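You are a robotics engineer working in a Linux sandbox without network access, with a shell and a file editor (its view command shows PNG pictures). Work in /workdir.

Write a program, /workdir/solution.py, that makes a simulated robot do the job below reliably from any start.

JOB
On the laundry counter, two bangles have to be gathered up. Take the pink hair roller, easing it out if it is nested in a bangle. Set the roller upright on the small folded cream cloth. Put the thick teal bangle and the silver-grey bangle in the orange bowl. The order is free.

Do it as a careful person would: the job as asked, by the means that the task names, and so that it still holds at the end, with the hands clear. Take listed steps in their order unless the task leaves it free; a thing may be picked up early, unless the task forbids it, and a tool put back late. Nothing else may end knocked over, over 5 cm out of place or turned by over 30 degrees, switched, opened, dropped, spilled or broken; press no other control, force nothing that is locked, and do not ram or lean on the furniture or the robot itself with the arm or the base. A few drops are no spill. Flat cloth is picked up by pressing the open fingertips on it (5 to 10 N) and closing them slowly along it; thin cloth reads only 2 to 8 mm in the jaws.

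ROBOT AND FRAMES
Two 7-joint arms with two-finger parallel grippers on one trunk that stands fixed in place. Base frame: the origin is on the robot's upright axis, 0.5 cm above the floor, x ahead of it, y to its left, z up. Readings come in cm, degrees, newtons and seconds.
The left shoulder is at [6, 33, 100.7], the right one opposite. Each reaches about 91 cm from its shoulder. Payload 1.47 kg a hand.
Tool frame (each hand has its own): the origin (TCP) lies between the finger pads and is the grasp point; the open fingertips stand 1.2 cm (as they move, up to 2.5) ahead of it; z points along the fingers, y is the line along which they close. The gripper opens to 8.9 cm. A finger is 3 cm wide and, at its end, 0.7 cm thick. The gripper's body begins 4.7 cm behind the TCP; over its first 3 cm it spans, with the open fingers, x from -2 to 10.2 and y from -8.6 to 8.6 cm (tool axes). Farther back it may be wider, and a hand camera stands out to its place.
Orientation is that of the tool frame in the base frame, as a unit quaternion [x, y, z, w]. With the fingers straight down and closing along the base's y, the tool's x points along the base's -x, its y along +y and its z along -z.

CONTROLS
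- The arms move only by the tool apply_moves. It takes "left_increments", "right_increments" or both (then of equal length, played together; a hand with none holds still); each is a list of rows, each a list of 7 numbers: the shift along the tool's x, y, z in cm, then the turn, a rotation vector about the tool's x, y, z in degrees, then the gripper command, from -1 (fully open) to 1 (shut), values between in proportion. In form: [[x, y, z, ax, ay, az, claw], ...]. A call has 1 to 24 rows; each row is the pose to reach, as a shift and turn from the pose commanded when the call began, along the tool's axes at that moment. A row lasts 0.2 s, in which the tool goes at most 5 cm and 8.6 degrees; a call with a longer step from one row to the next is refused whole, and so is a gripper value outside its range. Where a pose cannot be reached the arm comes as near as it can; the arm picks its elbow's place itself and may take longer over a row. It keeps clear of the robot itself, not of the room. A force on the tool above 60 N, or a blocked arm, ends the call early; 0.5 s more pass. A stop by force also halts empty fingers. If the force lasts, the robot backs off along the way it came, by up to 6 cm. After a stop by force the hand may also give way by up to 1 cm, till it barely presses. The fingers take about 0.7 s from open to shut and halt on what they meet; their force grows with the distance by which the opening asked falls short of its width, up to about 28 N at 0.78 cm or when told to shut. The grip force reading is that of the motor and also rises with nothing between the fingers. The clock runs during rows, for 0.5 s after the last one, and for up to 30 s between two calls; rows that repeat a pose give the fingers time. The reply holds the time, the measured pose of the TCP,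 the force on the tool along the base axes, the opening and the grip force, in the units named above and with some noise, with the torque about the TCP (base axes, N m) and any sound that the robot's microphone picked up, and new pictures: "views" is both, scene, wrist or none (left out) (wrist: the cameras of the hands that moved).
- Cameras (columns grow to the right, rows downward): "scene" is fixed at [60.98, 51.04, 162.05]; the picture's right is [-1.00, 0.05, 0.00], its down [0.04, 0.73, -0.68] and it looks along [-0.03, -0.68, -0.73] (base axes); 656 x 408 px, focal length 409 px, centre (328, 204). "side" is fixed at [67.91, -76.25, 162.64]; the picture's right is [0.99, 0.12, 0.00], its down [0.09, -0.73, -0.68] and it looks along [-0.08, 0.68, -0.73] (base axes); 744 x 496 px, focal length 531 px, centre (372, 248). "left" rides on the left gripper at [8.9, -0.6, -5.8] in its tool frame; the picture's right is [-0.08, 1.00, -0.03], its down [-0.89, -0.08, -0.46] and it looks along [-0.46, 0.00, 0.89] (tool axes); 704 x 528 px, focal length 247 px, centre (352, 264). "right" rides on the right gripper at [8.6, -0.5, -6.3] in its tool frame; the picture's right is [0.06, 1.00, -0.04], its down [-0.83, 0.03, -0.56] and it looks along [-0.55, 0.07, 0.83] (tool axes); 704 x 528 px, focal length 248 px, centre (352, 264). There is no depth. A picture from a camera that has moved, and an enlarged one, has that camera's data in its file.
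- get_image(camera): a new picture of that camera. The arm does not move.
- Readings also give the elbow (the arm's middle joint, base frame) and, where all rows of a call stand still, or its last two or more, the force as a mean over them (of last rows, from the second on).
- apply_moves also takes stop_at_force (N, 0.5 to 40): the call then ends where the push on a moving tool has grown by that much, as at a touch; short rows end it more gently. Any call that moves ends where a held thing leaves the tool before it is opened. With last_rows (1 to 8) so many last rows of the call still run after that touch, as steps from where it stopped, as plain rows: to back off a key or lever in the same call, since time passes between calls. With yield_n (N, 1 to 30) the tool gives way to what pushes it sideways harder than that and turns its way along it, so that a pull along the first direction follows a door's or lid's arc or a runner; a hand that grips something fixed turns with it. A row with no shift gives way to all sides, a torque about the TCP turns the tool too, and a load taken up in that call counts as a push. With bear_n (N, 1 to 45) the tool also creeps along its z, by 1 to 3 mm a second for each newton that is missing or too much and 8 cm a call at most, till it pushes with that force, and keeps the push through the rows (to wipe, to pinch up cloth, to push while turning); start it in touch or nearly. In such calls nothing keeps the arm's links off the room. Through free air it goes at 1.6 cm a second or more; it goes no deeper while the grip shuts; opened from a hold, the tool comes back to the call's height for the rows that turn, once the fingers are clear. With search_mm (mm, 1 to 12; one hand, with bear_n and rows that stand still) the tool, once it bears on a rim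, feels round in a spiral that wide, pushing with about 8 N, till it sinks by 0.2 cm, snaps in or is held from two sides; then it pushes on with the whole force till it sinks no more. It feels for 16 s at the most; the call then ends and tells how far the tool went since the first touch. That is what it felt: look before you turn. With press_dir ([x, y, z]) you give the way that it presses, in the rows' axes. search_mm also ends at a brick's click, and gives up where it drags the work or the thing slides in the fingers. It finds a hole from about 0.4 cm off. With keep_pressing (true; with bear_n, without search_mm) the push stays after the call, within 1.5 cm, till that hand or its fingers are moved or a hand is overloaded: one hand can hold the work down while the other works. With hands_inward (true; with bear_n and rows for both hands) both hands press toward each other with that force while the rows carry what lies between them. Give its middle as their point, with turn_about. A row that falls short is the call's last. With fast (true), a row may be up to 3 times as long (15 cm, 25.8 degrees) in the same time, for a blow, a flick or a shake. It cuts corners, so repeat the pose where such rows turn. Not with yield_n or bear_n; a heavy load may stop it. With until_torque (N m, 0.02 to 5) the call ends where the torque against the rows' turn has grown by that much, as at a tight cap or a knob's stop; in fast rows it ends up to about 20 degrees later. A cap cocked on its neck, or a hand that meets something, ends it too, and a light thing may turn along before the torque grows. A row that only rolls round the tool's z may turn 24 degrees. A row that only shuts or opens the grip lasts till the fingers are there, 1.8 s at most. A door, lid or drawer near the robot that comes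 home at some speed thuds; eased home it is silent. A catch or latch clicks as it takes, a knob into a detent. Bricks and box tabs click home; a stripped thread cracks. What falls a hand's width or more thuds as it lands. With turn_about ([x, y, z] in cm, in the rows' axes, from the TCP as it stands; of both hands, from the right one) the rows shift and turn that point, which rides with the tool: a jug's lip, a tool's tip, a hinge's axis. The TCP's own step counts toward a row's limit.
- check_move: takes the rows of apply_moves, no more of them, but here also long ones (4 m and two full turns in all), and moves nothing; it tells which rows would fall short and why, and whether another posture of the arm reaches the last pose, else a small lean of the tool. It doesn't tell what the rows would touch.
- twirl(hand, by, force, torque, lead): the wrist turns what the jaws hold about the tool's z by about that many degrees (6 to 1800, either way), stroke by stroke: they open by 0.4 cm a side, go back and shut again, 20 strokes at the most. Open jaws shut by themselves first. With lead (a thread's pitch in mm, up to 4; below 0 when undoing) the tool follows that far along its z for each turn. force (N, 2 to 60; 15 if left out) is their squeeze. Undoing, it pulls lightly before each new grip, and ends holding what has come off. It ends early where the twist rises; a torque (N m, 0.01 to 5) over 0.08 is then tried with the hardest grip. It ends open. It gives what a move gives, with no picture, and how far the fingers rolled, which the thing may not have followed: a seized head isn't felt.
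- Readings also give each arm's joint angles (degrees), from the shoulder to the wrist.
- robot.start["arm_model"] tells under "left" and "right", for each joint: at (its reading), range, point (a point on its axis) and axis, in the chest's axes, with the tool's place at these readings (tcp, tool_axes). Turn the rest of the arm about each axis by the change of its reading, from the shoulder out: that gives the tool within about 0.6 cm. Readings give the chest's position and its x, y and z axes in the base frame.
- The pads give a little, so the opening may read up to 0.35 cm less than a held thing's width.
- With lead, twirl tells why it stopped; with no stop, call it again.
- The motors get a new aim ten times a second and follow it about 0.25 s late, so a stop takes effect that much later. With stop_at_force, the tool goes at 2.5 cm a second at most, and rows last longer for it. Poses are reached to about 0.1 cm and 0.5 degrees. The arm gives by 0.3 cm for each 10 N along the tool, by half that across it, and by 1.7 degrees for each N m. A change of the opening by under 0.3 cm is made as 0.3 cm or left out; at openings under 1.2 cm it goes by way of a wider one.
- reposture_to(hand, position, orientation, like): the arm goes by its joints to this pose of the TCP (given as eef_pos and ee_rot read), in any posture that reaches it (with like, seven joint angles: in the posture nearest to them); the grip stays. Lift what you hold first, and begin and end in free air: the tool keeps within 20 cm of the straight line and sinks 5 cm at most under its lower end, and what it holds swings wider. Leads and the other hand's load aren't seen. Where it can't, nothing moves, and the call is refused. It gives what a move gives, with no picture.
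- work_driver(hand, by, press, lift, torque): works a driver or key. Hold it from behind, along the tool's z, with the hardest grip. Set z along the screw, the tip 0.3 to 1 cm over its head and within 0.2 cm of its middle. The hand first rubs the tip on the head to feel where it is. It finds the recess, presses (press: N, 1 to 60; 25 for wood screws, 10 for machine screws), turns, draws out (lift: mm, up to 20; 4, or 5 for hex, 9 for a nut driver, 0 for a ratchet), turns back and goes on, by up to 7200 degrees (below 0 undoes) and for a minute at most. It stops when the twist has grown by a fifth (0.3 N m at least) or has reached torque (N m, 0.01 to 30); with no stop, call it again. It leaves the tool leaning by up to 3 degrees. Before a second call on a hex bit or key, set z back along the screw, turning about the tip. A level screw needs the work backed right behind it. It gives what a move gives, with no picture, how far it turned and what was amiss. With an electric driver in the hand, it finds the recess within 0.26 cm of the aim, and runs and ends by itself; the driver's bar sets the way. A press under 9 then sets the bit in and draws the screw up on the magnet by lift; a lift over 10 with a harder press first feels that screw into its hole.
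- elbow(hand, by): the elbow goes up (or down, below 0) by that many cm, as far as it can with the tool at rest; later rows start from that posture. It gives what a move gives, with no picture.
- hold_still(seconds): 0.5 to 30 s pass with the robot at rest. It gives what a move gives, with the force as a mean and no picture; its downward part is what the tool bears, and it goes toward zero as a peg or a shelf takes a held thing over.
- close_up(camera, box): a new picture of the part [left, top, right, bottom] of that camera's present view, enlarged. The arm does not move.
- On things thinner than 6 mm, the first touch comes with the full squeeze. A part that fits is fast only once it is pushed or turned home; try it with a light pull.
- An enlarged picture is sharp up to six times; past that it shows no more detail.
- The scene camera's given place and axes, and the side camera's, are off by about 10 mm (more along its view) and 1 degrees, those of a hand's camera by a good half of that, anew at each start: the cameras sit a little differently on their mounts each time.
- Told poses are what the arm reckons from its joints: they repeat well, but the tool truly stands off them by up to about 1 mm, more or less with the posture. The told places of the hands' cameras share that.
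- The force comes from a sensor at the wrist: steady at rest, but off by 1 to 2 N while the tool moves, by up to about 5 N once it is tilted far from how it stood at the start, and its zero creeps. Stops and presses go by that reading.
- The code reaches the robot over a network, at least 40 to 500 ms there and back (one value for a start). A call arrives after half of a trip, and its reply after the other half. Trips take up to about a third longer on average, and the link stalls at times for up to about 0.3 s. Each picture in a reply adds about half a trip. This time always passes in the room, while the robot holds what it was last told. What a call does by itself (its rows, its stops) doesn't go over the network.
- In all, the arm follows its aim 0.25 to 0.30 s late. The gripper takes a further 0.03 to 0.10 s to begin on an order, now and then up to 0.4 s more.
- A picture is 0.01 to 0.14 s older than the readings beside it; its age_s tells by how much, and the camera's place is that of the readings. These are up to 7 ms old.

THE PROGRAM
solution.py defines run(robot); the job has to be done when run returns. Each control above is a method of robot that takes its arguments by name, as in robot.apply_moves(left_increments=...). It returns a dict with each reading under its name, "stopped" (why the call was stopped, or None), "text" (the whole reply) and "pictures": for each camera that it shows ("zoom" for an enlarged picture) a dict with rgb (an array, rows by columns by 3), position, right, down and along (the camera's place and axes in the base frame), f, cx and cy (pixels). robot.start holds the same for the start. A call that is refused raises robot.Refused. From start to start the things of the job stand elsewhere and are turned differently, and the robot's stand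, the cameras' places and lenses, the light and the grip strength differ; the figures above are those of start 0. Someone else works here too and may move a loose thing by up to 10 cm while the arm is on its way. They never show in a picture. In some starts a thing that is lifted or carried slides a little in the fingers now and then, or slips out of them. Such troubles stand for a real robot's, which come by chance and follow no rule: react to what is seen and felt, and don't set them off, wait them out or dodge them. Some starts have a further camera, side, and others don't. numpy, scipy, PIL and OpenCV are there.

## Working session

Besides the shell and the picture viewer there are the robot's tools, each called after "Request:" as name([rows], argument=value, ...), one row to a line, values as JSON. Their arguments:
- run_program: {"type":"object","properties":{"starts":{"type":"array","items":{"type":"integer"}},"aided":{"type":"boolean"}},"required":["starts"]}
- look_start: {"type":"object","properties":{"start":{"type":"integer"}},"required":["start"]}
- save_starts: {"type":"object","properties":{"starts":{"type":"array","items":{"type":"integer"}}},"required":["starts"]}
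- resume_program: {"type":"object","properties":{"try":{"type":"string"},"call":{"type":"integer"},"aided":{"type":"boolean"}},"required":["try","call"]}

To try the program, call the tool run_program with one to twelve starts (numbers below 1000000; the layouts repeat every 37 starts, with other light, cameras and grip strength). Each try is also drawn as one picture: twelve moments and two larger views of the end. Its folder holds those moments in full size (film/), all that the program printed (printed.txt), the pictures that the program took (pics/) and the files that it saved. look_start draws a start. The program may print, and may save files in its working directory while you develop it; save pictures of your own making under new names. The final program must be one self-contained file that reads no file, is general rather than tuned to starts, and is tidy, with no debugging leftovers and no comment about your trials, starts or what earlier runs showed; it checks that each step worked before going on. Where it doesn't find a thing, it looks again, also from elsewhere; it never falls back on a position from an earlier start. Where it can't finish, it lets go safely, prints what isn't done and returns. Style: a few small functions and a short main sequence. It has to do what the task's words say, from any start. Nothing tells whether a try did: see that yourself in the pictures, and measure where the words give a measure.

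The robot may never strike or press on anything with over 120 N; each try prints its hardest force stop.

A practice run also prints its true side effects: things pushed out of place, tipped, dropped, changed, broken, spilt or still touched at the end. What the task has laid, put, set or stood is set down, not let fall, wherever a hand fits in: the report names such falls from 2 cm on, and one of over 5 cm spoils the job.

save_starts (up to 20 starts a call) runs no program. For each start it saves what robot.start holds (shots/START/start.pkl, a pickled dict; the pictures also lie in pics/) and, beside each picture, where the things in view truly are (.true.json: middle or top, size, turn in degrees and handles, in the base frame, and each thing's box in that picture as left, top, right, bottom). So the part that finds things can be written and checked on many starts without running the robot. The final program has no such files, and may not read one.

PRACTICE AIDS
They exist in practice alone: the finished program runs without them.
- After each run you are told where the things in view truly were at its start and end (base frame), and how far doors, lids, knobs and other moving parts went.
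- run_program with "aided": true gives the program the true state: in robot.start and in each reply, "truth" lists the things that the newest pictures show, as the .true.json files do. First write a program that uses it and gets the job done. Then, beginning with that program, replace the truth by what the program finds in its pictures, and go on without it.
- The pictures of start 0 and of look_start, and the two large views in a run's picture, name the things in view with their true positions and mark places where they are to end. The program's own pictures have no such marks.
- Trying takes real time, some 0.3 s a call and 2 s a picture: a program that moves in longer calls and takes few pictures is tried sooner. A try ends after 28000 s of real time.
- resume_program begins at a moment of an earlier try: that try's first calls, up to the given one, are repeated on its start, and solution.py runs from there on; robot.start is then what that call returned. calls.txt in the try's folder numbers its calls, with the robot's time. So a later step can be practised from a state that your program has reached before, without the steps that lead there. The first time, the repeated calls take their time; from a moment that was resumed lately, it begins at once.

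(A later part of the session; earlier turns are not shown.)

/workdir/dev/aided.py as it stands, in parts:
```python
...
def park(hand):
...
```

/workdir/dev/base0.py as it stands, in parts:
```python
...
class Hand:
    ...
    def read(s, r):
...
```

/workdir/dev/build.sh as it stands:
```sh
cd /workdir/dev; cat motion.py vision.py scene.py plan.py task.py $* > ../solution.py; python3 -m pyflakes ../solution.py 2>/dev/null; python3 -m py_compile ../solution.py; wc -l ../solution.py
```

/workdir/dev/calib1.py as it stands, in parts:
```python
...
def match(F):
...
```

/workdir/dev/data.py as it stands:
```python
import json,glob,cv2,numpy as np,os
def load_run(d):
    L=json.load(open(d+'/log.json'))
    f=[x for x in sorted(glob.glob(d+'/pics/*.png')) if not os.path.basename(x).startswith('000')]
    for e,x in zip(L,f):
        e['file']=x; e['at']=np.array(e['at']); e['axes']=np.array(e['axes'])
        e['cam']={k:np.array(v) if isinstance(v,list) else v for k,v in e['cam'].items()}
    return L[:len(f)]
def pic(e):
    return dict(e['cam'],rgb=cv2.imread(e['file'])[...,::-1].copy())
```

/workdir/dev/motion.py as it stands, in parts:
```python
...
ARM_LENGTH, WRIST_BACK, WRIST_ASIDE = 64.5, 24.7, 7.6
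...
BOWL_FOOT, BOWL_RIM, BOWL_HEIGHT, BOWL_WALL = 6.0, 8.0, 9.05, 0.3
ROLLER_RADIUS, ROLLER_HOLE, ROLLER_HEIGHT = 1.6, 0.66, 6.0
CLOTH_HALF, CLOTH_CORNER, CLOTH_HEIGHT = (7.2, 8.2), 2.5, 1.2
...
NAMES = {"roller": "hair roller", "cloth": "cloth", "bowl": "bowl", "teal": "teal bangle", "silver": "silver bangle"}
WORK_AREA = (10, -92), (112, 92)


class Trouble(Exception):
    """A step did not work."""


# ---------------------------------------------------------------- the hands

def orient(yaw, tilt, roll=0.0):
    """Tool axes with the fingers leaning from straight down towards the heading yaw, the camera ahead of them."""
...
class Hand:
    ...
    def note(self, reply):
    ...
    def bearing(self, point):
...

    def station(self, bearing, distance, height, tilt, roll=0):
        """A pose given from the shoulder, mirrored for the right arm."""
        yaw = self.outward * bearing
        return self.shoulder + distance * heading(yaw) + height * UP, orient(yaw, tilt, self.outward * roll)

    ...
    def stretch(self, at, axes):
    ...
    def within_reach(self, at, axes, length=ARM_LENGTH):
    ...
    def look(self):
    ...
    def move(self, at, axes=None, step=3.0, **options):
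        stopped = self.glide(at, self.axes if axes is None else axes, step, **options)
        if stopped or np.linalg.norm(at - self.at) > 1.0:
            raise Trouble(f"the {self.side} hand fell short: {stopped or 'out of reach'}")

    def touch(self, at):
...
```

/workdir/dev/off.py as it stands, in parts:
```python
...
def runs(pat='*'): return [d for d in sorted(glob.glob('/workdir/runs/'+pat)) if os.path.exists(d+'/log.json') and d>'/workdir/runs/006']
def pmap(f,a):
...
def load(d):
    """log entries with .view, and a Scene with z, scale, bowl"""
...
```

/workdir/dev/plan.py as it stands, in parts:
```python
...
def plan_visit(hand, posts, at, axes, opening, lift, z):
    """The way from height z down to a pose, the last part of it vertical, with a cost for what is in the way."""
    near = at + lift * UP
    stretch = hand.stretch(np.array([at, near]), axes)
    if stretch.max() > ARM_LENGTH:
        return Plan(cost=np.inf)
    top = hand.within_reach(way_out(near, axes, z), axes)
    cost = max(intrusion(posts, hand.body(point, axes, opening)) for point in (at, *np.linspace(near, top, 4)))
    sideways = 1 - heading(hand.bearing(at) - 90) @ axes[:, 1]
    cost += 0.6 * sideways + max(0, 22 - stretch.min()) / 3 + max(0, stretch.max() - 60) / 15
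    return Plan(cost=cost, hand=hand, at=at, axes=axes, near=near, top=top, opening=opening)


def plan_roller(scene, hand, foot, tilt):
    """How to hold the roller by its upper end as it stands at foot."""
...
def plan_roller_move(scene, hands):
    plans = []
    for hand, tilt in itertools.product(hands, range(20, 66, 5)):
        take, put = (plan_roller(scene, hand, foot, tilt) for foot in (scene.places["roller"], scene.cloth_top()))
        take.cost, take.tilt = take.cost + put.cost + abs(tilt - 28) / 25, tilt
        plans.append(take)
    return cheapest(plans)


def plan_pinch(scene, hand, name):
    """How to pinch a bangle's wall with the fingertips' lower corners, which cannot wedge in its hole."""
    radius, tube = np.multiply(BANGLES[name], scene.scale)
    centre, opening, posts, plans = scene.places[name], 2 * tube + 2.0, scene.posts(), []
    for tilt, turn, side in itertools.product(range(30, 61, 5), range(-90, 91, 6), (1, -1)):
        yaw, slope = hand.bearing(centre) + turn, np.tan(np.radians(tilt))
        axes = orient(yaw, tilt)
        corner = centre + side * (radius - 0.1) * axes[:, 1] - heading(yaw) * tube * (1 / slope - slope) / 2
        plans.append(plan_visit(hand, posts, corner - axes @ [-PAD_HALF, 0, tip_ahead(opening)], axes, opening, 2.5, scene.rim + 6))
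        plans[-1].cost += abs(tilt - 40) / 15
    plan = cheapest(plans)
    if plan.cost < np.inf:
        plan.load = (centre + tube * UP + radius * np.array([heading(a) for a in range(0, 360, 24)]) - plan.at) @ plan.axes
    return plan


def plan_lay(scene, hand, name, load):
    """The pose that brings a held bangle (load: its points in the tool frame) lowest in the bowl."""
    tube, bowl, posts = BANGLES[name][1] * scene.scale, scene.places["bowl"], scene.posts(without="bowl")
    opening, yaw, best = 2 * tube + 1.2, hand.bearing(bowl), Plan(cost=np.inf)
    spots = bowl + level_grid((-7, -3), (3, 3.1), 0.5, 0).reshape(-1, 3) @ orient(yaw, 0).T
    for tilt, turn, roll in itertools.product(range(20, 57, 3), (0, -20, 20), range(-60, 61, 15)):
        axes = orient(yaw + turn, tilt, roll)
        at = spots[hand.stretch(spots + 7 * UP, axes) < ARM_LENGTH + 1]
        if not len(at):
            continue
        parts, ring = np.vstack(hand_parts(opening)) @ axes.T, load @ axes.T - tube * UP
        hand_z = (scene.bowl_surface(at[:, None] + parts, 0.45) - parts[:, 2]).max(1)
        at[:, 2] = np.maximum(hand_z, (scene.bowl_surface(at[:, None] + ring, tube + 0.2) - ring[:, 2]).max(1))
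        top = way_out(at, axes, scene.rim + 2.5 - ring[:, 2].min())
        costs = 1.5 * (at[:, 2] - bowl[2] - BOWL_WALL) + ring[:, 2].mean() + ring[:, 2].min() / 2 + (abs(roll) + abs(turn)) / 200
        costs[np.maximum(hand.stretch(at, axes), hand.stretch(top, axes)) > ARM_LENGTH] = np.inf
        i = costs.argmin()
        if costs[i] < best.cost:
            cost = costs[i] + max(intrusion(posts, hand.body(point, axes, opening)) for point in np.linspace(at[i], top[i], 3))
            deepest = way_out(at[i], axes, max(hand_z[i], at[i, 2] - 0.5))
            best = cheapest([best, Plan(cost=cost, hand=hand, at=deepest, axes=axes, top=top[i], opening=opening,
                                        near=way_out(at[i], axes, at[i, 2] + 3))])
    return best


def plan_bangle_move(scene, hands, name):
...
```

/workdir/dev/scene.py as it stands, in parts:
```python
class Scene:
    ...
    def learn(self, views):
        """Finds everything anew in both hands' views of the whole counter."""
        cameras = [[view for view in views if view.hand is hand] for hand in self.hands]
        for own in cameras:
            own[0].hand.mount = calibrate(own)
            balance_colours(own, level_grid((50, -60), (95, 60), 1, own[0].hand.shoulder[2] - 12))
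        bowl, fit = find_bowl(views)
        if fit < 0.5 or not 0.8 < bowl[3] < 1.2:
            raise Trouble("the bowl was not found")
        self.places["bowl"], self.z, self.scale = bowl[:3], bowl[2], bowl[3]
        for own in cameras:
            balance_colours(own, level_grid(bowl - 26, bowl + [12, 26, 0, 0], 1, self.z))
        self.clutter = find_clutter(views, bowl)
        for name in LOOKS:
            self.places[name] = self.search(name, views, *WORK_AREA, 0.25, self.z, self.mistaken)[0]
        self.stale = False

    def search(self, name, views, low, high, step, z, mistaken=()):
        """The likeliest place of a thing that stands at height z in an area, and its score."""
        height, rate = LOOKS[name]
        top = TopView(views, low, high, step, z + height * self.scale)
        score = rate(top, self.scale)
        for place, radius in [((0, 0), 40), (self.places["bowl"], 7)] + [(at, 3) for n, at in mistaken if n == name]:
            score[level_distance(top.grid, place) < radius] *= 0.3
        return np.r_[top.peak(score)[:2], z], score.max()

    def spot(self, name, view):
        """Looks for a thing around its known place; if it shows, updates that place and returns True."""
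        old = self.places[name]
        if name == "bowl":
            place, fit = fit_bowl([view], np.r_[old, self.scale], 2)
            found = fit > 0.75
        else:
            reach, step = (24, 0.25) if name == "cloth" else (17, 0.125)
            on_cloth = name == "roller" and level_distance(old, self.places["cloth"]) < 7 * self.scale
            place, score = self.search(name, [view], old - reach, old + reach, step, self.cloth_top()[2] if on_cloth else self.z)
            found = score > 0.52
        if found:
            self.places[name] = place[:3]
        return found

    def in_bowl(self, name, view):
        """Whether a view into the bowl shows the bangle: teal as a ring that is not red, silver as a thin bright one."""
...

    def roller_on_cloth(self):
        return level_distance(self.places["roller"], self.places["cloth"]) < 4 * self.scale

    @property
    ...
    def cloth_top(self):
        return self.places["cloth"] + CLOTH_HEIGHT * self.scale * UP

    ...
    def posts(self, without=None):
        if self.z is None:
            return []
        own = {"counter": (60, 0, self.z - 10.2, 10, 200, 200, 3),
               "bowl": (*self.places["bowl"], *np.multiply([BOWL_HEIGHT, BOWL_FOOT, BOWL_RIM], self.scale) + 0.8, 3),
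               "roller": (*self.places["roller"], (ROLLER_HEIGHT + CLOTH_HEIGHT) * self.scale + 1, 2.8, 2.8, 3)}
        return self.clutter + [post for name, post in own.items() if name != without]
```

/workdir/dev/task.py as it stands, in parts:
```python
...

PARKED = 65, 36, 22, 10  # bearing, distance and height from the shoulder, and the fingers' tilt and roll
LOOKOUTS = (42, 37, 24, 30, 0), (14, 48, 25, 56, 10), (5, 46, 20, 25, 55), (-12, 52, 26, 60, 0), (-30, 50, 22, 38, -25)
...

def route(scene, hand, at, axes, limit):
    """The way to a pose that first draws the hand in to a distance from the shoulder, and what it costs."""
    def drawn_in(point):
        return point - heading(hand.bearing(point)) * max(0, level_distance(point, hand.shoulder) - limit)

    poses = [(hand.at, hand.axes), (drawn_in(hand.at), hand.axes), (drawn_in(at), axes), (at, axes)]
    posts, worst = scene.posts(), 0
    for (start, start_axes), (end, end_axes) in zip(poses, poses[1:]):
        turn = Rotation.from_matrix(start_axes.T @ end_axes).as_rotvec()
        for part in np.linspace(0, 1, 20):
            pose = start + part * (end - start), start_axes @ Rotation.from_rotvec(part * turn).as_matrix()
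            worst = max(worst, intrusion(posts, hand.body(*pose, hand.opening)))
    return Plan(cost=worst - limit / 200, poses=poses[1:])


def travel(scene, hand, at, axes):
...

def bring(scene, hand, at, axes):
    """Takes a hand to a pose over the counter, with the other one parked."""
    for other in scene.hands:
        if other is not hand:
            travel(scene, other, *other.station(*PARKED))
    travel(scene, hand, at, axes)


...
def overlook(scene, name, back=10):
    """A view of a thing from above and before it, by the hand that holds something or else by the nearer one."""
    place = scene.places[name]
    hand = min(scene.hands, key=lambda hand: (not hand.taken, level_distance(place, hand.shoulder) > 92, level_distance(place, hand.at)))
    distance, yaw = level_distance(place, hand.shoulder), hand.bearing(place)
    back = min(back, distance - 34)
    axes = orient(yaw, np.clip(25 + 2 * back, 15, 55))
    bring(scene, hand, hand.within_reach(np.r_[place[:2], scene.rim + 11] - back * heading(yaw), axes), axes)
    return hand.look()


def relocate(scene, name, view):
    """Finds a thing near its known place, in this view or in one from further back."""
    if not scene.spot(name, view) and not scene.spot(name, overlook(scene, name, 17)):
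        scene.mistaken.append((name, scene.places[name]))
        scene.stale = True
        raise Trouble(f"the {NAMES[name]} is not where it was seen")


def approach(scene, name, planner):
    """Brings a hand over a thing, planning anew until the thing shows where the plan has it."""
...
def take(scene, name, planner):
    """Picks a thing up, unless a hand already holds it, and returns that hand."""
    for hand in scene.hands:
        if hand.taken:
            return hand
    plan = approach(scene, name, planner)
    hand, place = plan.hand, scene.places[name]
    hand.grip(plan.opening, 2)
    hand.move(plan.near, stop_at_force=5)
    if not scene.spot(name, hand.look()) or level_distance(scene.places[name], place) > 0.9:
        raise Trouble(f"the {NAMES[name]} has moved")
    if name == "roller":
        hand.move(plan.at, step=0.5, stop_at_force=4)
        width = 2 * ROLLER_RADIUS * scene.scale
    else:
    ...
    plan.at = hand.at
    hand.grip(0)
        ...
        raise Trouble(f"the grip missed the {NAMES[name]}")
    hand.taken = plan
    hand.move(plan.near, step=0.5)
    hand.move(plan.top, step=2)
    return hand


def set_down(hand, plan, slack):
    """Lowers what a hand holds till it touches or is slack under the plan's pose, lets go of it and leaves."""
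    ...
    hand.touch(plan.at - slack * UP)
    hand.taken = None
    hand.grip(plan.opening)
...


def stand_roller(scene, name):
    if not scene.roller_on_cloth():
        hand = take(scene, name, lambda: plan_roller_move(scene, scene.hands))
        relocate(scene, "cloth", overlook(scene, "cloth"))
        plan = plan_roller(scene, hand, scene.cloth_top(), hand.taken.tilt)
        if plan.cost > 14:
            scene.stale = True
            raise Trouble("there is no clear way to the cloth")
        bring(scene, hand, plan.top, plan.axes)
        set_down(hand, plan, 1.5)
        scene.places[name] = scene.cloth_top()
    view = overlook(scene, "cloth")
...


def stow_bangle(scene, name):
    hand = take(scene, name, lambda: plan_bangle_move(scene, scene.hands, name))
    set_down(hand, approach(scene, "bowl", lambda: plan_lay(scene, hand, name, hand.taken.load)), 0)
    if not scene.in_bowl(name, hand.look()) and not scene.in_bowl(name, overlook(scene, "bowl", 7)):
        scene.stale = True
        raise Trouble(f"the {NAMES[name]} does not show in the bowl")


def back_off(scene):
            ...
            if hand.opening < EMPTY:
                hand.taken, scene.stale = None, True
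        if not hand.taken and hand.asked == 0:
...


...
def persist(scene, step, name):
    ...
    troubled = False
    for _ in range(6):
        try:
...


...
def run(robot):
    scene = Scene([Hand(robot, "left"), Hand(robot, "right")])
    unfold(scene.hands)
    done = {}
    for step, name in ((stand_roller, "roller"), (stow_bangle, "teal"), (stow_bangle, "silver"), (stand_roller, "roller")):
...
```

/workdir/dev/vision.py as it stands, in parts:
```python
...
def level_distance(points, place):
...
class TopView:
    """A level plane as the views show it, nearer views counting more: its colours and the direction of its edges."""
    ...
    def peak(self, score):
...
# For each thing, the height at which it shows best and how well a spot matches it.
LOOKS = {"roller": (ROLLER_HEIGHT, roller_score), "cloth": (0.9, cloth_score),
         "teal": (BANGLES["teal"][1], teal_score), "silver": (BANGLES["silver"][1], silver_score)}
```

```bash
cd /workdir/dev; cat > t.py <<'E'
from off import *
def job(d):
    L,view,S=load(d);out=[]
    for i,e in enumerate(L):
        if e['tag']=='cloth':
            c=np.array(e['truth']['cloth']['centre']);p,q=S.search('cloth',[view(e)],c-24,c+24,.25,S.z);out.append([*(p-c)[:2],q,np.degrees(np.arccos(-e['axes'][2,2])),e['at'][2]-S.z,level_distance(c,e['at'])])
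    return out
R=np.array(sum(pmap(job,runs()),[]));print(R[R[:,2].argsort()].T)
E
python3 t.py; grep -h "moved roller" ../runs/00[678]*/trace.txt | cut -c1-150 | head -20;  grep -l "moved roller" ../runs/00[678]*/trace.txt
```

```text
[[ 1.05 -0.13 -0.15 -0.09 -0.15  0.   -0.12 -0.   -0.   -0.   -0.   -0.   -0.09 -0.22 -0.18 -0.1   0.1  -0.15 -0.08 -0.04 -0.09 -0.03]
 [-0.94 -0.2  -0.   -0.   -0.07  0.02 -0.    0.15 -0.   -0.   -0.    0.05 -0.11 -0.    0.05 -0.    0.2  -0.   -0.    0.1  -0.03 -0.1 ]
 [ 0.43  0.58  0.59  0.59  0.62  0.63  0.64  0.67  0.69  0.7   0.71  0.71  0.73  0.73  0.73  0.73  0.74  0.74  0.75  0.75  0.78  0.8 ]
 [44.86 35.15 30.01 30.13 29.9  30.12 29.86 30.3  29.96 30.06 29.89 30.23 29.9  30.19 30.11 29.8  30.05 30.08 39.98 30.07 29.93 30.22]
 [16.45 16.55 16.68 16.35 16.69 16.5  16.57 16.27 16.43 16.61 16.37 16.58 16.42 16.82 16.74 16.63 16.6  16.66 16.61 16.45 16.5  16.4 ]
 [ 3.44  2.61  2.53  2.18  2.19  2.27  2.15  2.27  2.16  2.28  2.01  2.31  2.22  2.3   2.33  2.47  2.18  2.54  3.15  2.3   2.09  2.36]]
      moved roller [ 65.1   3.7 104.6] -> [ 61.8  24.6 104.3] tilt 0 in tool [-0.8  0.   2.3] -> [-1.1 -0.   2.6]
      moved roller [63.6  8.6 96.4] -> [ 61.5   9.5 104.5] tilt 1 in tool [-1.   0.   2.4] -> [-1.2 -0.   2.8]
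      moved roller [ 61.5   9.5 104.5] -> [ 77.   31.5 104.1] tilt 1 in tool [-1.2 -0.   2.8] -> [-1.3 -0.1  3. ]
      moved roller [ 53.  -22.9  96.8] -> [ 49.5 -23.7 105.1] tilt 0 in tool [-1.5 -0.   1.9] -> [-1.7  0.1  2.1]
      moved roller [ 49.5 -23.7 105.1] -> [ 83.1  -2.  104.8] tilt 0 in tool [-1.7  0.1  2.1] -> [-1.8  0.1  2.3]
      moved roller [85.8 -0.6 97.7] -> [85.8 -0.7 95.6] tilt 0 in tool [-1.8  0.   2.3] -> [-2.1  0.   2.5]
      moved roller [48.7  3.2 99.4] -> [61.5 32.4 99.1] tilt 0 in tool [-0.9  0.   2.1] -> [-1.1  0.   2.4]
      moved roller [63.7 32.3 91.2] -> [63.8 32.4 89.2] tilt 0 in tool [-1.1 -0.   2.4] -> [-1.2  0.   2.7]
      moved roller [70.3 -3.7 98.7] -> [ 68.3  -4.8 106.6] tilt 0 in tool [-1.1 -0.1  2.3] -> [-1.2 -0.   2.6]
      moved roller [ 68.3  -4.8 106.6] -> [ 80.9 -24.2 106.3] tilt 1 in tool [-1.2 -0.   2.6] -> [-1.4 -0.   2.9]
../runs/006_start4/trace.txt
../runs/006_start7/trace.txt
../runs/007_start1018/trace.txt
../runs/007_start1022/trace.txt
../runs/007_start1034/trace.txt
```

```bash
cd /workdir/dev; python3 - <<'E'
def sub(f,*pairs):
    s=open(f).read()
    for a,b in pairs:
        assert s.count(a)==1,(f,a,s.count(a))
        s=s.replace(a,b)
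    open(f,'w').write(s)
sub('motion.py',
('''    """A step did not work."""
''','''    """A step did not work."""


class OutOfReach(Trouble):
    """A hand fell short of a pose without meeting anything."""
'''),
('''        if stopped or np.linalg.norm(at - self.at) > 1.0:
            raise Trouble(f"the {self.side} hand fell short: {stopped or 'out of reach'}")
''','''        if stopped:
            raise Trouble(f"the {self.side} hand was stopped: {stopped}")
        if np.linalg.norm(at - self.at) > 1.0:
            raise OutOfReach(f"the {self.side} hand fell short")

    def unfold(self):
        """Goes to the parking place with the elbow up."""
        at, axes = self.station(*PARKED)
        self.note(self.robot.reposture_to(hand=self.side, position=at.tolist(), like=[-65, 0, 0, 70, 0, 100, 0],
                                          orientation=Rotation.from_matrix(axes).as_quat().tolist()))
'''),
('''    def station(self,''','''    def serves(self, point):
        """Whether the hand can go near a point without reaching far across the trunk."""
        return self.outward * self.bearing(point) > -62 and np.linalg.norm((point - self.shoulder)[:2]) < 96

    def station(self,'''),
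('''WORK_AREA = (10, -92), (112, 92)
''','''WORK_AREA = (10, -92), (112, 92)
PARKED = 65, 36, 22, 10  # bearing, distance and height from the shoulder, and the fingers' tilt and roll
LOOKOUTS = (42, 37, 24, 30, 0), (14, 48, 25, 56, 10), (5, 46, 20, 25, 55), (-12, 52, 26, 60, 0), (-30, 50, 22, 38, -25)
'''))
sub('scene.py',
('''        for name in LOOKS:
            self.places[name] = self.search(name, views, *WORK_AREA, 0.25, self.z, self.mistaken)[0]
        self.stale = False

    def search(self, name, views, low, high, step, z, mistaken=()):
        """The likeliest place of a thing that stands at height z in an area, and its score."""
        height, rate = LOOKS[name]
        top = TopView(views, low, high, step, z + height * self.scale)
        score = rate(top, self.scale)
        for place, radius in [((0, 0), 40), (self.places["bowl"], 7)] + [(at, 3) for n, at in mistaken if n == name]:
            score[level_distance(top.grid, place) < radius] *= 0.3
        return np.r_[top.peak(score)[:2], z], score.max()
''','''        for name in LOOKS:
            place, score = self.search(name, views, *WORK_AREA, 0.25, self.mistaken)
            if score > 0.4:
                self.places[name] = place
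        self.stale = False

    def search(self, name, views, low, high, step, mistaken=()):
        """The likeliest place of a thing in an area, on the counter or on the cloth, and its score."""
        (height, rate), found = LOOKS[name], []
        for z in [self.z] + [self.z + CLOTH_HEIGHT * self.scale] * (name != "cloth"):
            top = TopView(views, low, high, step, z + height * self.scale)
            score = rate(top, self.scale) * (name == "cloth" or self.on_cloth(top.grid, 7.7) == (z > self.z))
            for place, radius in [((0, 0), 40), (self.places["bowl"], 7)] + [(at, 3) for n, at in mistaken if n == name]:
                score[level_distance(top.grid, place) < radius] *= 0.3
            found.append((np.r_[top.peak(score)[:2], z], score.max()))
        return max(found, key=lambda candidate: candidate[1])

    def place(self, name):
        if name not in self.places:
            self.stale = True
            raise Trouble(f"the {NAMES[name]} has not been found")
        return self.places[name]
'''),
('''self.places["bowl"], self.z, self.scale = bowl[:3], bowl[2], bowl[3]''','''self.places, self.z, self.scale = {"bowl": bowl[:3]}, bowl[2], bowl[3]'''),
('''        old = self.places[name]
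''','''        old = self.place(name)
'''),
('''            on_cloth = name == "roller" and level_distance(old, self.places["cloth"]) < 7 * self.scale
            place, score = self.search(name, [view], old - reach, old + reach, step, self.cloth_top()[2] if on_cloth else self.z)
''','''            place, score = self.search(name, [view], old - reach, old + reach, step)
'''),
('''    def roller_on_cloth(self):
        return level_distance(self.places["roller"], self.places["cloth"]) < 4 * self.scale
''','''    def on_cloth(self, points, within=4.0):
        return level_distance(points, self.places.get("cloth", (0, 0))) < within * self.scale
'''),
('''return self.places["cloth"] + CLOTH''','''return self.place("cloth") + CLOTH'''),
('''        own = {"counter": (60, 0, self.z - 10.2, 10, 200, 200, 3),
               "bowl": (*self.places["bowl"], *np.multiply([BOWL_HEIGHT, BOWL_FOOT, BOWL_RIM], self.scale) + 0.8, 3),
               "roller": (*self.places["roller"], (ROLLER_HEIGHT + CLOTH_HEIGHT) * self.scale + 1, 2.8, 2.8, 3)}
        return self.clutter + [post for name, post in own.items() if name != without]
''','''        shapes = {"bowl": np.multiply([BOWL_HEIGHT, BOWL_FOOT, BOWL_RIM], self.scale) + 0.8,
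                  "roller": (ROLLER_HEIGHT * self.scale + 2, 2.8, 2.8)}
        own = [(*place, *shapes[name], 3) for name, place in self.places.items() if name in shapes and name != without]
        return [(60, 0, self.z - 10.2, 10, 200, 200, 3), *own, *self.clutter]
'''))
sub('vision.py',('''LOOKS = {"roller": (ROLLER_HEIGHT, roller_score), "cloth": (0.9, cloth_score),''','''LOOKS = {"cloth": (0.9, cloth_score), "roller": (ROLLER_HEIGHT, roller_score),'''))
sub('plan.py',
("if stretch.max() > ARM_LENGTH:","if stretch.max() > ARM_LENGTH or not hand.serves(at):"),
('scene.places["roller"], scene.cloth_top()','scene.place("roller"), scene.cloth_top()'),
('= scene.places[name], 2 * tube','= scene.place(name), 2 * tube'),
("        if not len(at):","        if not len(at) or not hand.serves(bowl):"))
s=open('task.py').read()
a=s.index("PARKED = 65"); b=s.index("def route")
s=s[:a]+s[b:]
open('task.py','w').write(s)
sub('task.py',
('''def bring(scene''','''def park(scene, hand):
    try:
        travel(scene, hand, *hand.station(*PARKED))
    except OutOfReach:
        hand.unfold()


def bring(scene'''),
('''            travel(scene, other, *other.station(*PARKED))
    travel(scene, hand, at, axes)
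''','''            park(scene, other)
    try:
        travel(scene, hand, at, axes)
    except OutOfReach:
        park(scene, hand)
        hand.unfold()
        travel(scene, hand, at, axes)
'''),
('''    place = scene.places[name]
    hand = min(scene.hands, key=lambda hand: (not hand.taken, level_distance(place, hand.shoulder) > 92, level_distance(place, hand.at)))
''','''    place = scene.place(name)
    hand = min(scene.hands, key=lambda hand: (not hand.serves(place), not hand.taken, level_distance(place, hand.at)))
'''),
('''        scene.mistaken.append((name, scene.places[name]))
        scene.stale = True
''','''        scene.mistaken.append((name, scene.places.pop(name)))
        scene.stale = True
'''),
('''    hand.taken = plan
    hand.move(plan.near, step=0.5)
    hand.move(plan.top, step=2)
''','''    hand.taken = plan
    del scene.places[name]
    hand.move(plan.near, step=0.5)
    hand.move(hand.within_reach(np.r_[plan.near[:2], plan.top[2]], plan.axes), step=2)
'''),
('''    if not scene.roller_on_cloth():
        hand = take(scene, name, lambda: plan_roller_move(scene, scene.hands))
        relocate(scene, "cloth", overlook(scene, "cloth"))
        plan = plan_roller(scene, hand, scene.cloth_top(), hand.taken.tilt)
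        if plan.cost > 14:
            scene.stale = True
            raise Trouble("there is no clear way to the cloth")
        bring(scene, hand, plan.top, plan.axes)
        set_down(hand, plan, 1.5)
''','''    if scene.holder() or not scene.on_cloth(scene.place(name)):
        hand = scene.holder() or take(scene, name, lambda: plan_roller_move(scene, scene.hands))
        set_down(hand, approach(scene, "cloth", lambda: plan_roller(scene, hand, scene.cloth_top(), hand.taken.tilt)), 1.5)
'''),
('''    if not scene.roller_on_cloth():
        raise''','''    if not scene.on_cloth(scene.place(name)):
        raise'''),
('''    """Picks a thing up, unless a hand already holds it, and returns that hand."""
    for hand in scene.hands:
        if hand.taken:
            return hand
''','''    """Picks a thing up and returns the hand that holds it."""
'''),
('''    hand = take(scene, name, lambda: plan_bangle_move(scene, scene.hands, name))
    set_down(hand, approach(scene, "bowl", lambda: plan_lay(scene, hand, name, hand.taken.load)), 0)
    if not scene.in_bowl(name, hand.look()) and not scene.in_bowl(name, overlook(scene, "bowl", 7)):
''','''    if scene.holder() or name in scene.places:
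        hand = scene.holder() or take(scene, name, lambda: plan_bangle_move(scene, scene.hands, name))
        set_down(hand, approach(scene, "bowl", lambda: plan_lay(scene, hand, name, hand.taken.load)), 0)
        if scene.in_bowl(name, hand.look()):
            return
    view = overlook(scene, "bowl", 7)
    if not scene.spot("bowl", view) or not scene.in_bowl(name, view):
'''),
("hand.taken, scene.stale = None, True","hand.taken = None"),
("for _ in range(6):","for _ in range(8):"),
('''    unfold(scene.hands)
''','''    for hand in sorted(scene.hands, key=lambda hand: -hand.outward * hand.at[1]):
        hand.unfold()
'''))
sub('scene.py',('''    def place(self, name):''','''    def holder(self):
        return next((hand for hand in self.hands if hand.taken), None)

    def place(self, name):'''))
E
sh build.sh dbg.py; cat > sum.py <<'E'
"""summary of traced runs"""
import sys,glob,re,os
for d in sorted(sum([glob.glob('/workdir/runs/'+p) for p in sys.argv[1:]],[]),key=lambda d:(d[14:17],int(d.split('start')[1].split('_')[0]))):
    T=open(d+'/trace.txt').read().split('\n');low={};plans=[];notes=[];t=0;fm=0
    for l in T:
        m=re.match(r'  search (\w+) (\d+) .*score (\S+) err (?:\[\s*(\S+)\s+([^\s\]]+))?',l)
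        if m:
            k=m[1][0].upper() if m[2]!='1' else m[1][0];low[k]=min(low.get(k,9),float(m[3]))
            if m[4] and max(abs(float(m[4])),abs(float(m[5])))>(.35 if m[2]=='1' else .8): notes.append('err %s %s,%s q%s'%(k,m[4],m[5],m[3]))
        m=re.match(r'  plan (\w+) (\w+) cost (\S+) tilt (\S+)',l)
        if m: plans.append(m[2][0]+m[3]+'/'+m[4])
        if 'TROUBLE' in l or l.endswith('False'): notes.append(l.strip()[:110])
        m=re.match(r'    \w t (\S+) .* F \[(.*?)\]',l)
        if m: t=float(m[1]);fm=max(fm,sum(float(x)**2 for x in m[2].split(','))**.5)
        m=re.match(r'      moved (.*?) \[(.*?)\] -> \[(.*?)\] tilt (\S+) in tool \[(.*?)\] -> \[(.*?)\]',l)
        if m:
            import numpy as np
            a,b,c,e=[np.array(m[i].split(),float) for i in (2,3,5,6)];dd=min(np.linalg.norm(a-b),np.linalg.norm(c-e))
            if m[1] not in ('teal','silver') or dd>1.6 or np.linalg.norm(a-b)>3: notes.append('mv %s %.1f t%s'%(m[1],dd,m[4]))
    n=int(d.split('start')[1].split('_')[0])
    print(n,'L%d'%(n%37),'%.0fs'%t,'F%.0f'%fm,' '.join('%s%d'%(k,v*100) for k,v in low.items() if v<.75),'|',' '.join(plans),'|','; '.join(notes))
E
python3 sum.py 008*
```

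```text
909 ../solution.py
53 L16 205s F2 R69 T67 S63 r49 c61 | l1.6/50 l1.8/45 l1.2/32 l1.1/40 l0.9/29 | 
1013 L14 218s F3 C69 S71 r49 c53 | l0.1/30 r1.1/40 r1.1/23 r0.9/40 r0.9/26 | err c 1.02,-0.72 q0.53
1023 L24 245s F3 R53 C33 T26 S41 r60 c35 | l0.2/25 l1.4/40 l1.2/23 l1.0/40 l1.0/26 | err c 0.89,0.66 q0.52; err c 0.96,0.89 q0.62; err c -0.82,0.51 q0.42; err c 1.25,0.92 q0.35; TROUBLE the cloth is not where it was seen; err C -0.6,-1.7 q0.33; err T 22.85,-5.96 q0.26; err S 18.67,-56.89 q0.41; err c 0.99,1.54 q0.53
1030 L31 266s F2 R46 C43 T26 S49 r28 c39 | r0.1/30 r1.2/40 r1.2/32 r1.1/40 r1.1/32 | err c 2.3,-0.73 q0.39; err c -0.42,0.05 q0.51; TROUBLE the cloth is not where it was seen; err R -32.,46.76 q0.46; err C 33.62,-4.39 q0.43; err T -32.21,-83.38 q0.26; err S 18.75,44.74 q0.49; err r -34.03,43.42 q0.32; TROUBLE the right hand fell short: out of reach; err r -33.95,43.32 q0.31; TROUBLE the right hand fell short: out of reach; err r -34.05,43.4 q0.29; TROUBLE the right hand fell short: out of reach; err r -33.94,43.45 q0.32; TROUBLE the right hand fell short: out of reach; err r -33.94,43.45 q0.30; TROUBLE the right hand fell short: out of reach; TROUBLE the right hand fell short: out of reach; TROUBLE the right hand fell short: out of reach
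```

Request:
run_program(starts=[1998,1999,2000,2001,2002,2003,2004,2005,2006,2007,2008,2009], aided=true)

```text
start 1998: the program ran to its end; ended at 200 s after 82 calls; force stops 0; side effects: none; picture: runs/009_start1998/film.png
truly, at the start (base frame, cm): hair roller middle [72.5, -38.5, 86.8], turned -171.0 degrees; polishing cloth middle [65.2, 13.9, 84.5], turned -90.0 degrees; bangle middle [72.5, -38.5, 84.6], turned -171.0 degrees; drip bowl middle [87.6, -28.5, 88.3], turned 8.0 degrees; bangle middle [58.7, -41.9, 84.4], turned 110.0 degrees; tumble dryer start button middle [50.8, -34.0, 72.5], slid to -0.0 (shut 0.0, open 0.2); tumble dryer power button middle [51.7, -23.9, 72.5], slid to -0.0 (shut 0.0, open 0.2)
truly, at the end (base frame, cm): hair roller middle [65.0, 13.8, 88.0], turned -127.0 degrees; polishing cloth middle [65.2, 13.9, 84.5], turned -89.0 degrees; bangle middle [87.3, -28.6, 85.0], turned -153.0 degrees; drip bowl middle [87.6, -28.5, 88.3], turned 8.0 degrees; bangle middle [87.6, -28.4, 86.1], turned 122.0 degrees
truly, parts that move: tumble dryer start button slides from 0 (shut) to 2 (open) mm: -0 at the start, -0 to -0 on the way, -0 at the end; tumble dryer power button slides from 0 (shut) to 2 (open) mm: -0 at the start, -0 to -0 on the way, -0 at the end; hand steamer steam switch slides from 0 (shut) to 13 (open) mm: 0 at the start, 0 to 0 on the way, 0 at the end; stain spray trigger turns from 0 (shut) to 20 (open) degrees: -0 at the start, -0 to -0 on the way, -0 at the end
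The hair roller is in its place.
The teal bangle is in its place.
The silver bangle is in its place.

start 1999: the program ran to its end; ended at 247 s after 83 calls; force stops 0; side effects: none; picture: runs/009_start1999/film.png
truly, at the start (base frame, cm): hair roller middle [64.5, -13.1, 98.7], turned 14.0 degrees; polishing cloth middle [82.2, 19.1, 96.2], turned -84.0 degrees; bangle middle [65.2, -12.9, 96.4], turned 22.0 degrees; drip bowl middle [81.5, -22.5, 100.4], turned -67.0 degrees; bangle middle [64.7, -39.1, 96.0], turned 43.0 degrees
truly, at the end (base frame, cm): hair roller middle [82.2, 18.9, 100.0], turned 41.0 degrees; polishing cloth middle [82.2, 19.1, 96.2], turned -84.0 degrees; bangle middle [83.3, -14.6, 96.7], turned 55.0 degrees; drip bowl middle [82.9, -16.6, 100.4], turned -68.0 degrees; bangle middle [83.0, -14.7, 98.0], turned 115.0 degrees
truly, parts that move: tumble dryer water tank slides from 0 (shut) to 216 (open) mm: 0 at the start, 0 to 0 on the way, 0 at the end; tumble dryer program dial turns from 0 (shut) to 315 (open) degrees: -0 at the start, -0 to -0 on the way, -0 at the end; hand steamer steam switch slides from 0 (shut) to 15 (open) mm: 0 at the start, 0 to 0 on the way, 0 at the end; stain spray trigger turns from 0 (shut) to 20 (open) degrees: -0 at the start, -0 to -0 on the way, -0 at the end
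The hair roller is in its place.
The teal bangle is in its place.
The silver bangle is in its place.

start 2000: the program ran to its end; ended at 818 s after 382 calls; force stops 0; side effects: roller tipped; roller on the floor; picture: runs/009_start2000/film.png
truly, at the start (base frame, cm): hair roller middle [58.5, -26.7, 97.1], turned -18.0 degrees; polishing cloth middle [83.6, 10.1, 94.6], turned 70.0 degrees; bangle middle [58.4, -27.3, 94.7], turned -15.0 degrees; drip bowl middle [77.2, -27.7, 98.8], turned -104.0 degrees; bangle middle [60.5, -39.0, 94.5], turned -78.0 degrees; tumble dryer program dial middle [54.9, -2.0, 82.9], turned to -0.0 degrees (shut 0.0, open 315.0)
truly, at the end (base frame, cm): hair roller middle [45.3, -16.9, 2.0], turned -175.0 degrees; polishing cloth middle [83.6, 10.1, 94.6], turned 70.0 degrees; bangle middle [77.4, -26.2, 95.1], turned -4.0 degrees; drip bowl middle [77.2, -27.7, 98.8], turned -104.0 degrees; bangle middle [78.7, -26.0, 96.4], turned -51.0 degrees; stain brush middle [55.9, -57.2, 95.8], turned -53.0 degrees
truly, parts that move: tumble dryer program dial turns from 0 (shut) to 315 (open) degrees: -0 at the start, -0 to -0 on the way, -0 at the end; tumble dryer water tank slides from 0 (shut) to 213 (open) mm: 0 at the start, 0 to 0 on the way, 0 at the end; hand steamer steam switch slides from 0 (shut) to 15 (open) mm: 0 at the start, 0 to 0 on the way, 0 at the end; tumble dryer start button slides from 0 (shut) to 2 (open) mm: -0 at the start, -0 to -0 on the way, -0 at the end; tumble dryer power button slides from 0 (shut) to 2 (open) mm: -0 at the start, -0 to -0 on the way, -0 at the end; stain spray trigger turns from 0 (shut) to 20 (open) degrees: -0 at the start, -0 to -0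 on the way, -0 at the end
Trouble: the left hand was stopped: stopped in row 10 (left hand): the held thing left the tool; the commanded pose is now the measured one
Trouble: the hair roller has not been found
Trouble: the hair roller has not been found
Trouble: the hair roller has not been found
Trouble: the hair roller has not been found
Trouble: the hair roller has not been found
Trouble: the hair roller has not been found
Trouble: the hair roller has not been found
Trouble: the hair roller has not been found
Trouble: the hair roller has not been found
Trouble: the hair roller has not been found
Trouble: the hair roller has not been found
Trouble: the hair roller has not been found
Trouble: the hair roller has not been found
Trouble: the hair roller has not been found
Trouble: the hair roller has not been found
The hair roller is NOT in its place.
The teal bangle is in its place.
The silver bangle is in its place.

start 2001: the program ran to its end; ended at 213 s after 83 calls; force stops 0; side effects: none; picture: runs/009_start2001/film.png
truly, at the start (base frame, cm): hair roller middle [41.1, 44.2, 97.0], turned -101.0 degrees; polishing cloth middle [18.9, 63.6, 94.4], turned -78.0 degrees; bangle middle [41.3, 44.1, 94.5], turned -110.0 degrees; drip bowl middle [55.8, 59.8, 98.6], turned 40.0 degrees; bangle middle [68.1, 26.7, 94.3], turned -14.0 degrees
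truly, at the end (base frame, cm): hair roller middle [18.8, 63.4, 98.2], turned -52.0 degrees; polishing cloth middle [18.9, 63.6, 94.4], turned -78.0 degrees; bangle middle [55.4, 61.1, 94.9], turned -109.0 degrees; drip bowl middle [55.8, 59.8, 98.6], turned 40.0 degrees; bangle middle [56.8, 62.3, 96.1], turned 19.0 degrees; tumble dryer water tank middle [23.9, 64.4, 81.9], slid to 0.0 (shut 0.0, open 21.3); flannel middle [6.9, 93.6, 94.1], its own corners [[5.5, 113.9, 94.1], [-12.8, 93.1, 94.1], [7.9, 74.3, 94.1], [26.3, 95.1, 94.1]], 100% lying open
truly, parts that move: tumble dryer water tank slides from 0 (shut) to 213 (open) mm: 0 at the start, 0 to 0 on the way, 0 at the end; tumble dryer program dial turns from 0 (shut) to 315 (open) degrees: -0 at the start, -0 to -0 on the way, -0 at the end; hand steamer steam switch slides from 0 (shut) to 15 (open) mm: 0 at the start, 0 to 0 on the way, 0 at the end; tumble dryer power button slides from 0 (shut) to 2 (open) mm: -0 at the start, -0 to -0 on the way, -0 at the end; tumble dryer start button slides from 0 (shut) to 2 (open) mm: -0 at the start, -0 to -0 on the way, -0 at the end; washing machine soap drawer slides from 0 (shut) to 213 (open) mm: 0 at the start, 0 to 0 on the way, 0 at the end; washing machine program dial turns from 0 (shut) to 315 (open) degrees: -0 at the start, -0 to -0 on the way, -0 at the end; stain spray trigger turns from 0 (shut) to 20 (open) degrees: -0 at the start, -0 to -0 on the way, -0 at the end
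The hair roller is in its place.
The teal bangle is in its place.
The silver bangle is in its place.

start 2002: the program ran to its end; ended at 219 s after 81 calls; force stops 0; side effects: none; picture: runs/009_start2002/film.png
truly, at the start (base frame, cm): hair roller middle [67.0, 2.8, 93.7], turned 73.0 degrees; polishing cloth middle [63.6, 24.3, 91.2], turned -171.0 degrees; bangle middle [66.6, 2.4, 91.3], turned 77.0 degrees; drip bowl middle [76.5, -28.7, 95.3], turned 81.0 degrees; bangle middle [59.6, -35.6, 91.1], turned 120.0 degrees
truly, at the end (base frame, cm): hair roller middle [63.4, 24.2, 95.0], turned 91.0 degrees; polishing cloth middle [63.6, 24.3, 91.2], turned -171.0 degrees; bangle middle [75.7, -27.5, 91.8], turned 84.0 degrees; drip bowl middle [76.5, -28.7, 95.3], turned 80.0 degrees; bangle middle [77.1, -26.5, 92.9], turned 147.0 degrees
truly, parts that move: tumble dryer program dial turns from 0 (shut) to 315 (open) degrees: -0 at the start, -0 to -0 on the way, -0 at the end; hand steamer steam switch slides from 0 (shut) to 15 (open) mm: 0 at the start, 0 to 0 on the way, 0 at the end
The hair roller is in its place.
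The teal bangle is in its place.
The silver bangle is in its place.

start 2003: the program ran to its end; ended at 219 s after 83 calls; force stops 0; side effects: none; picture: runs/009_start2003/film.png
truly, at the start (base frame, cm): hair roller middle [58.9, 8.1, 83.1], turned -45.0 degrees; polishing cloth middle [68.5, 26.9, 80.8], turned -13.0 degrees; bangle middle [58.9, 8.1, 80.9], turned -45.0 degrees; drip bowl middle [73.3, 1.4, 84.5], turned -88.0 degrees; bangle middle [69.3, -22.5, 80.8], turned -43.0 degrees
truly, at the end (base frame, cm): hair roller middle [68.3, 26.8, 84.2], turned -25.0 degrees; polishing cloth middle [68.5, 26.9, 80.8], turned -13.0 degrees; bangle middle [73.2, 1.9, 81.3], turned -58.0 degrees; drip bowl middle [73.3, 1.4, 84.5], turned -88.0 degrees; bangle middle [73.2, 3.3, 82.4], turned -26.0 degrees
truly, parts that move: laundry chest duster drawer slides from 0 (shut) to 363 (open) mm: 25.2 at the start, 25.2 to 25.2 on the way, 25.2 at the end; tumble dryer door turns from 0 (shut) to 130 (open) degrees: 0 at the start, 0 to 0 on the way, 0 at the end
The hair roller is in its place.
The teal bangle is in its place.
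The silver bangle is in its place.

start 2004: the program ran to its end; ended at 194 s after 79 calls; force stops 0; side effects: none; picture: runs/009_start2004/film.png
truly, at the start (base frame, cm): hair roller middle [68.7, -12.6, 85.0], turned -92.0 degrees; polishing cloth middle [65.4, 10.0, 82.7], turned -20.0 degrees; bangle middle [68.7, -12.6, 82.8], turned -92.0 degrees; drip bowl middle [91.1, -14.3, 86.4], turned 13.0 degrees; bangle middle [62.6, -35.0, 82.7], turned -13.0 degrees
truly, at the end (base frame, cm): hair roller middle [65.4, 10.1, 86.1], turned -74.0 degrees; polishing cloth middle [65.4, 10.0, 82.7], turned -20.0 degrees; bangle middle [91.5, -16.2, 83.2], turned -123.0 degrees; drip bowl middle [91.1, -14.4, 86.4], turned 13.0 degrees; bangle middle [93.2, -13.3, 83.9], turned 3.0 degrees
truly, parts that move: hand steamer steam switch slides from 0 (shut) to 13 (open) mm: 0 at the start, 0 to 0 on the way, 0 at the end; stain spray trigger turns from 0 (shut) to 20 (open) degrees: -0 at the start, -0 to -0 on the way, -0 at the end
The hair roller is in its place.
The teal bangle is in its place.
The silver bangle is in its place.

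start 2005: the program ran to its end; ended at 226 s after 81 calls; force stops 0; side effects: none; picture: runs/009_start2005/film.png
truly, at the start (base frame, cm): hair roller middle [63.5, 8.6, 94.1], turned -89.0 degrees; polishing cloth middle [78.8, 31.4, 91.6], turned -42.0 degrees; bangle middle [64.0, 8.7, 91.7], turned -83.0 degrees; drip bowl middle [83.7, -13.6, 95.7], turned -163.0 degrees; bangle middle [79.0, -30.1, 91.5], turned 169.0 degrees
truly, at the end (base frame, cm): hair roller middle [78.7, 31.4, 95.3], turned -65.0 degrees; polishing cloth middle [78.8, 31.4, 91.6], turned -42.0 degrees; bangle middle [85.1, -12.6, 92.1], turned -73.0 degrees; drip bowl middle [83.8, -13.6, 95.7], turned -163.0 degrees; bangle middle [85.1, -11.4, 93.4], turned -164.0 degrees
truly, parts that move: tumble dryer water tank slides from 0 (shut) to 208 (open) mm: 0 at the start, 0 to 0 on the way, 0 at the end; tumble dryer program dial turns from 0 (shut) to 315 (open) degrees: -0 at the start, -0 to -0 on the way, -0 at the end; hand steamer steam switch slides from 0 (shut) to 15 (open) mm: 0 at the start, 0 to 0 on the way, 0 at the end; stain spray trigger turns from 0 (shut) to 20 (open) degrees: -0 at the start, -0 to -0 on the way, -0 at the end
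The hair roller is in its place.
The teal bangle is in its place.
The silver bangle is in its place.

start 2006: the program ran to its end; ended at 218 s after 83 calls; force stops 0; side effects: none; picture: runs/009_start2006/film.png
truly, at the start (base frame, cm): hair roller middle [65.2, -19.5, 86.9], turned -65.0 degrees; polishing cloth middle [67.7, 27.7, 84.7], turned 129.0 degrees; bangle middle [65.2, -19.5, 84.7], turned -65.0 degrees; drip bowl middle [85.0, -25.6, 88.4], turned 101.0 degrees; bangle middle [80.3, -9.4, 84.6], turned 93.0 degrees; sponge middle [63.6, -59.5, 85.6]; laundry capsule middle [62.5, -75.9, 84.9], turned 152.0 degrees
truly, at the end (base frame, cm): hair roller middle [67.4, 27.6, 88.1], turned -29.0 degrees; polishing cloth middle [67.7, 27.7, 84.7], turned 129.0 degrees; bangle middle [85.2, -25.7, 85.1], turned -114.0 degrees; drip bowl middle [85.0, -25.6, 88.4], turned 101.0 degrees; bangle middle [85.3, -23.7, 86.0], turned 86.0 degrees
truly, parts that move: hand steamer steam switch slides from 0 (shut) to 13 (open) mm: 0 at the start, 0 to 0 on the way, 0 at the end; stain spray trigger turns from 0 (shut) to 20 (open) degrees: -0 at the start, -0 to -0 on the way, -0 at the end
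The hair roller is in its place.
The teal bangle is in its place.
The silver bangle is in its place.

start 2007: the program ran to its end; ended at 204 s after 81 calls; force stops 0; side effects: none; picture: runs/009_start2007/film.png
truly, at the start (base frame, cm): hair roller middle [61.6, 3.5, 88.3], turned -1.0 degrees; polishing cloth middle [61.7, 15.9, 86.0], turned -72.0 degrees; bangle middle [61.6, 3.5, 86.1], turned -1.0 degrees; drip bowl middle [81.2, -14.3, 89.8], turned 24.0 degrees; bangle middle [79.5, -36.2, 85.9], turned -143.0 degrees
truly, at the end (base frame, cm): hair roller middle [61.6, 16.1, 89.4], turned 9.0 degrees; polishing cloth middle [61.8, 16.2, 86.0], turned -73.0 degrees; bangle middle [82.2, -15.4, 86.5], turned -21.0 degrees; drip bowl middle [81.2, -14.3, 89.8], turned 24.0 degrees; bangle middle [81.2, -16.0, 87.6], turned -143.0 degrees
truly, parts that move: tumble dryer program dial turns from 0 (shut) to 315 (open) degrees: -0 at the start, -0 to -0 on the way, -0 at the end; tumble dryer water tank slides from 0 (shut) to 193 (open) mm: 0 at the start, 0 to 0 on the way, 0 at the end; hand steamer steam switch slides from 0 (shut) to 13 (open) mm: 0 at the start, 0 to 0 on the way, 0 at the end; stain spray trigger turns from 0 (shut) to 20 (open) degrees: -0 at the start, -0 to -0 on the way, -0 at the end
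The hair roller is in its place.
The teal bangle is in its place.
The silver bangle is in its place.

start 2008: the program ran to its end; ended at 202 s after 82 calls; force stops 0; side effects: none; picture: runs/009_start2008/film.png
truly, at the start (base frame, cm): hair roller middle [60.3, -7.7, 84.3], turned -77.0 degrees; polishing cloth middle [66.0, 16.3, 82.1], turned 32.0 degrees; bangle middle [60.3, -7.7, 82.1], turned -77.0 degrees; drip bowl middle [77.8, -8.6, 85.7], turned 86.0 degrees; bangle middle [62.1, -25.9, 82.0], turned -114.0 degrees; tumble dryer program dial middle [51.3, 0.8, 71.8], turned to -0.0 degrees (shut 0.0, open 315.0)
truly, at the end (base frame, cm): hair roller middle [66.1, 16.2, 85.4], turned -56.0 degrees; polishing cloth middle [66.0, 16.3, 82.1], turned 32.0 degrees; bangle middle [78.1, -7.1, 82.5], turned -92.0 degrees; drip bowl middle [77.8, -8.6, 85.7], turned 86.0 degrees; bangle middle [76.5, -7.3, 83.5], turned -77.0 degrees
truly, parts that move: tumble dryer program dial turns from 0 (shut) to 315 (open) degrees: -0 at the start, -0 to -0 on the way, -0 at the end; hand steamer steam switch slides from 0 (shut) to 13 (open) mm: 0 at the start, 0 to 0 on the way, 0 at the end; stain spray trigger turns from 0 (shut) to 20 (open) degrees: -0 at the start, -0 to -0 on the way, -0 at the end
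The hair roller is in its place.
The teal bangle is in its place.
The silver bangle is in its place.

start 2009: the program ran to its end; ended at 258 s after 120 calls; force stops 0; side effects: none; picture: runs/009_start2009/film.png
truly, at the start (base frame, cm): hair roller middle [68.1, 11.5, 94.0], turned 84.0 degrees; polishing cloth middle [55.7, 28.2, 91.5], turned 109.0 degrees; bangle middle [68.0, 11.2, 91.6], turned 93.0 degrees; drip bowl middle [78.4, -12.9, 95.6], turned 168.0 degrees; bangle middle [59.8, -26.1, 91.4], turned 151.0 degrees
truly, at the end (base frame, cm): hair roller middle [56.3, 29.5, 95.2], turned 99.0 degrees; polishing cloth middle [55.7, 28.2, 91.5], turned 109.0 degrees; bangle middle [78.3, -14.5, 92.0], turned 38.0 degrees; drip bowl middle [78.4, -12.9, 95.6], turned 168.0 degrees; bangle middle [78.0, -11.1, 92.8], turned -171.0 degrees
truly, parts that move: tumble dryer program dial turns from 0 (shut) to 315 (open) degrees: -0 at the start, -0 to -0 on the way, -0 at the end; tumble dryer water tank slides from 0 (shut) to 206 (open) mm: 0 at the start, 0 to 0 on the way, 0 at the end; laundry chest duster drawer slides from 0 (shut) to 406 (open) mm: 0 at the start, 0 to 0 on the way, 0 at the end; hand steamer steam switch slides from 0 (shut) to 14 (open) mm: 0 at the start, 0 to 0 on the way, 0 at the end
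Trouble: there is no clear way to the cloth
Trouble: there is no clear way to the cloth
Trouble: there is no clear way to the cloth
The hair roller is in its place.
The teal bangle is in its place.
The silver bangle is in its place.
```

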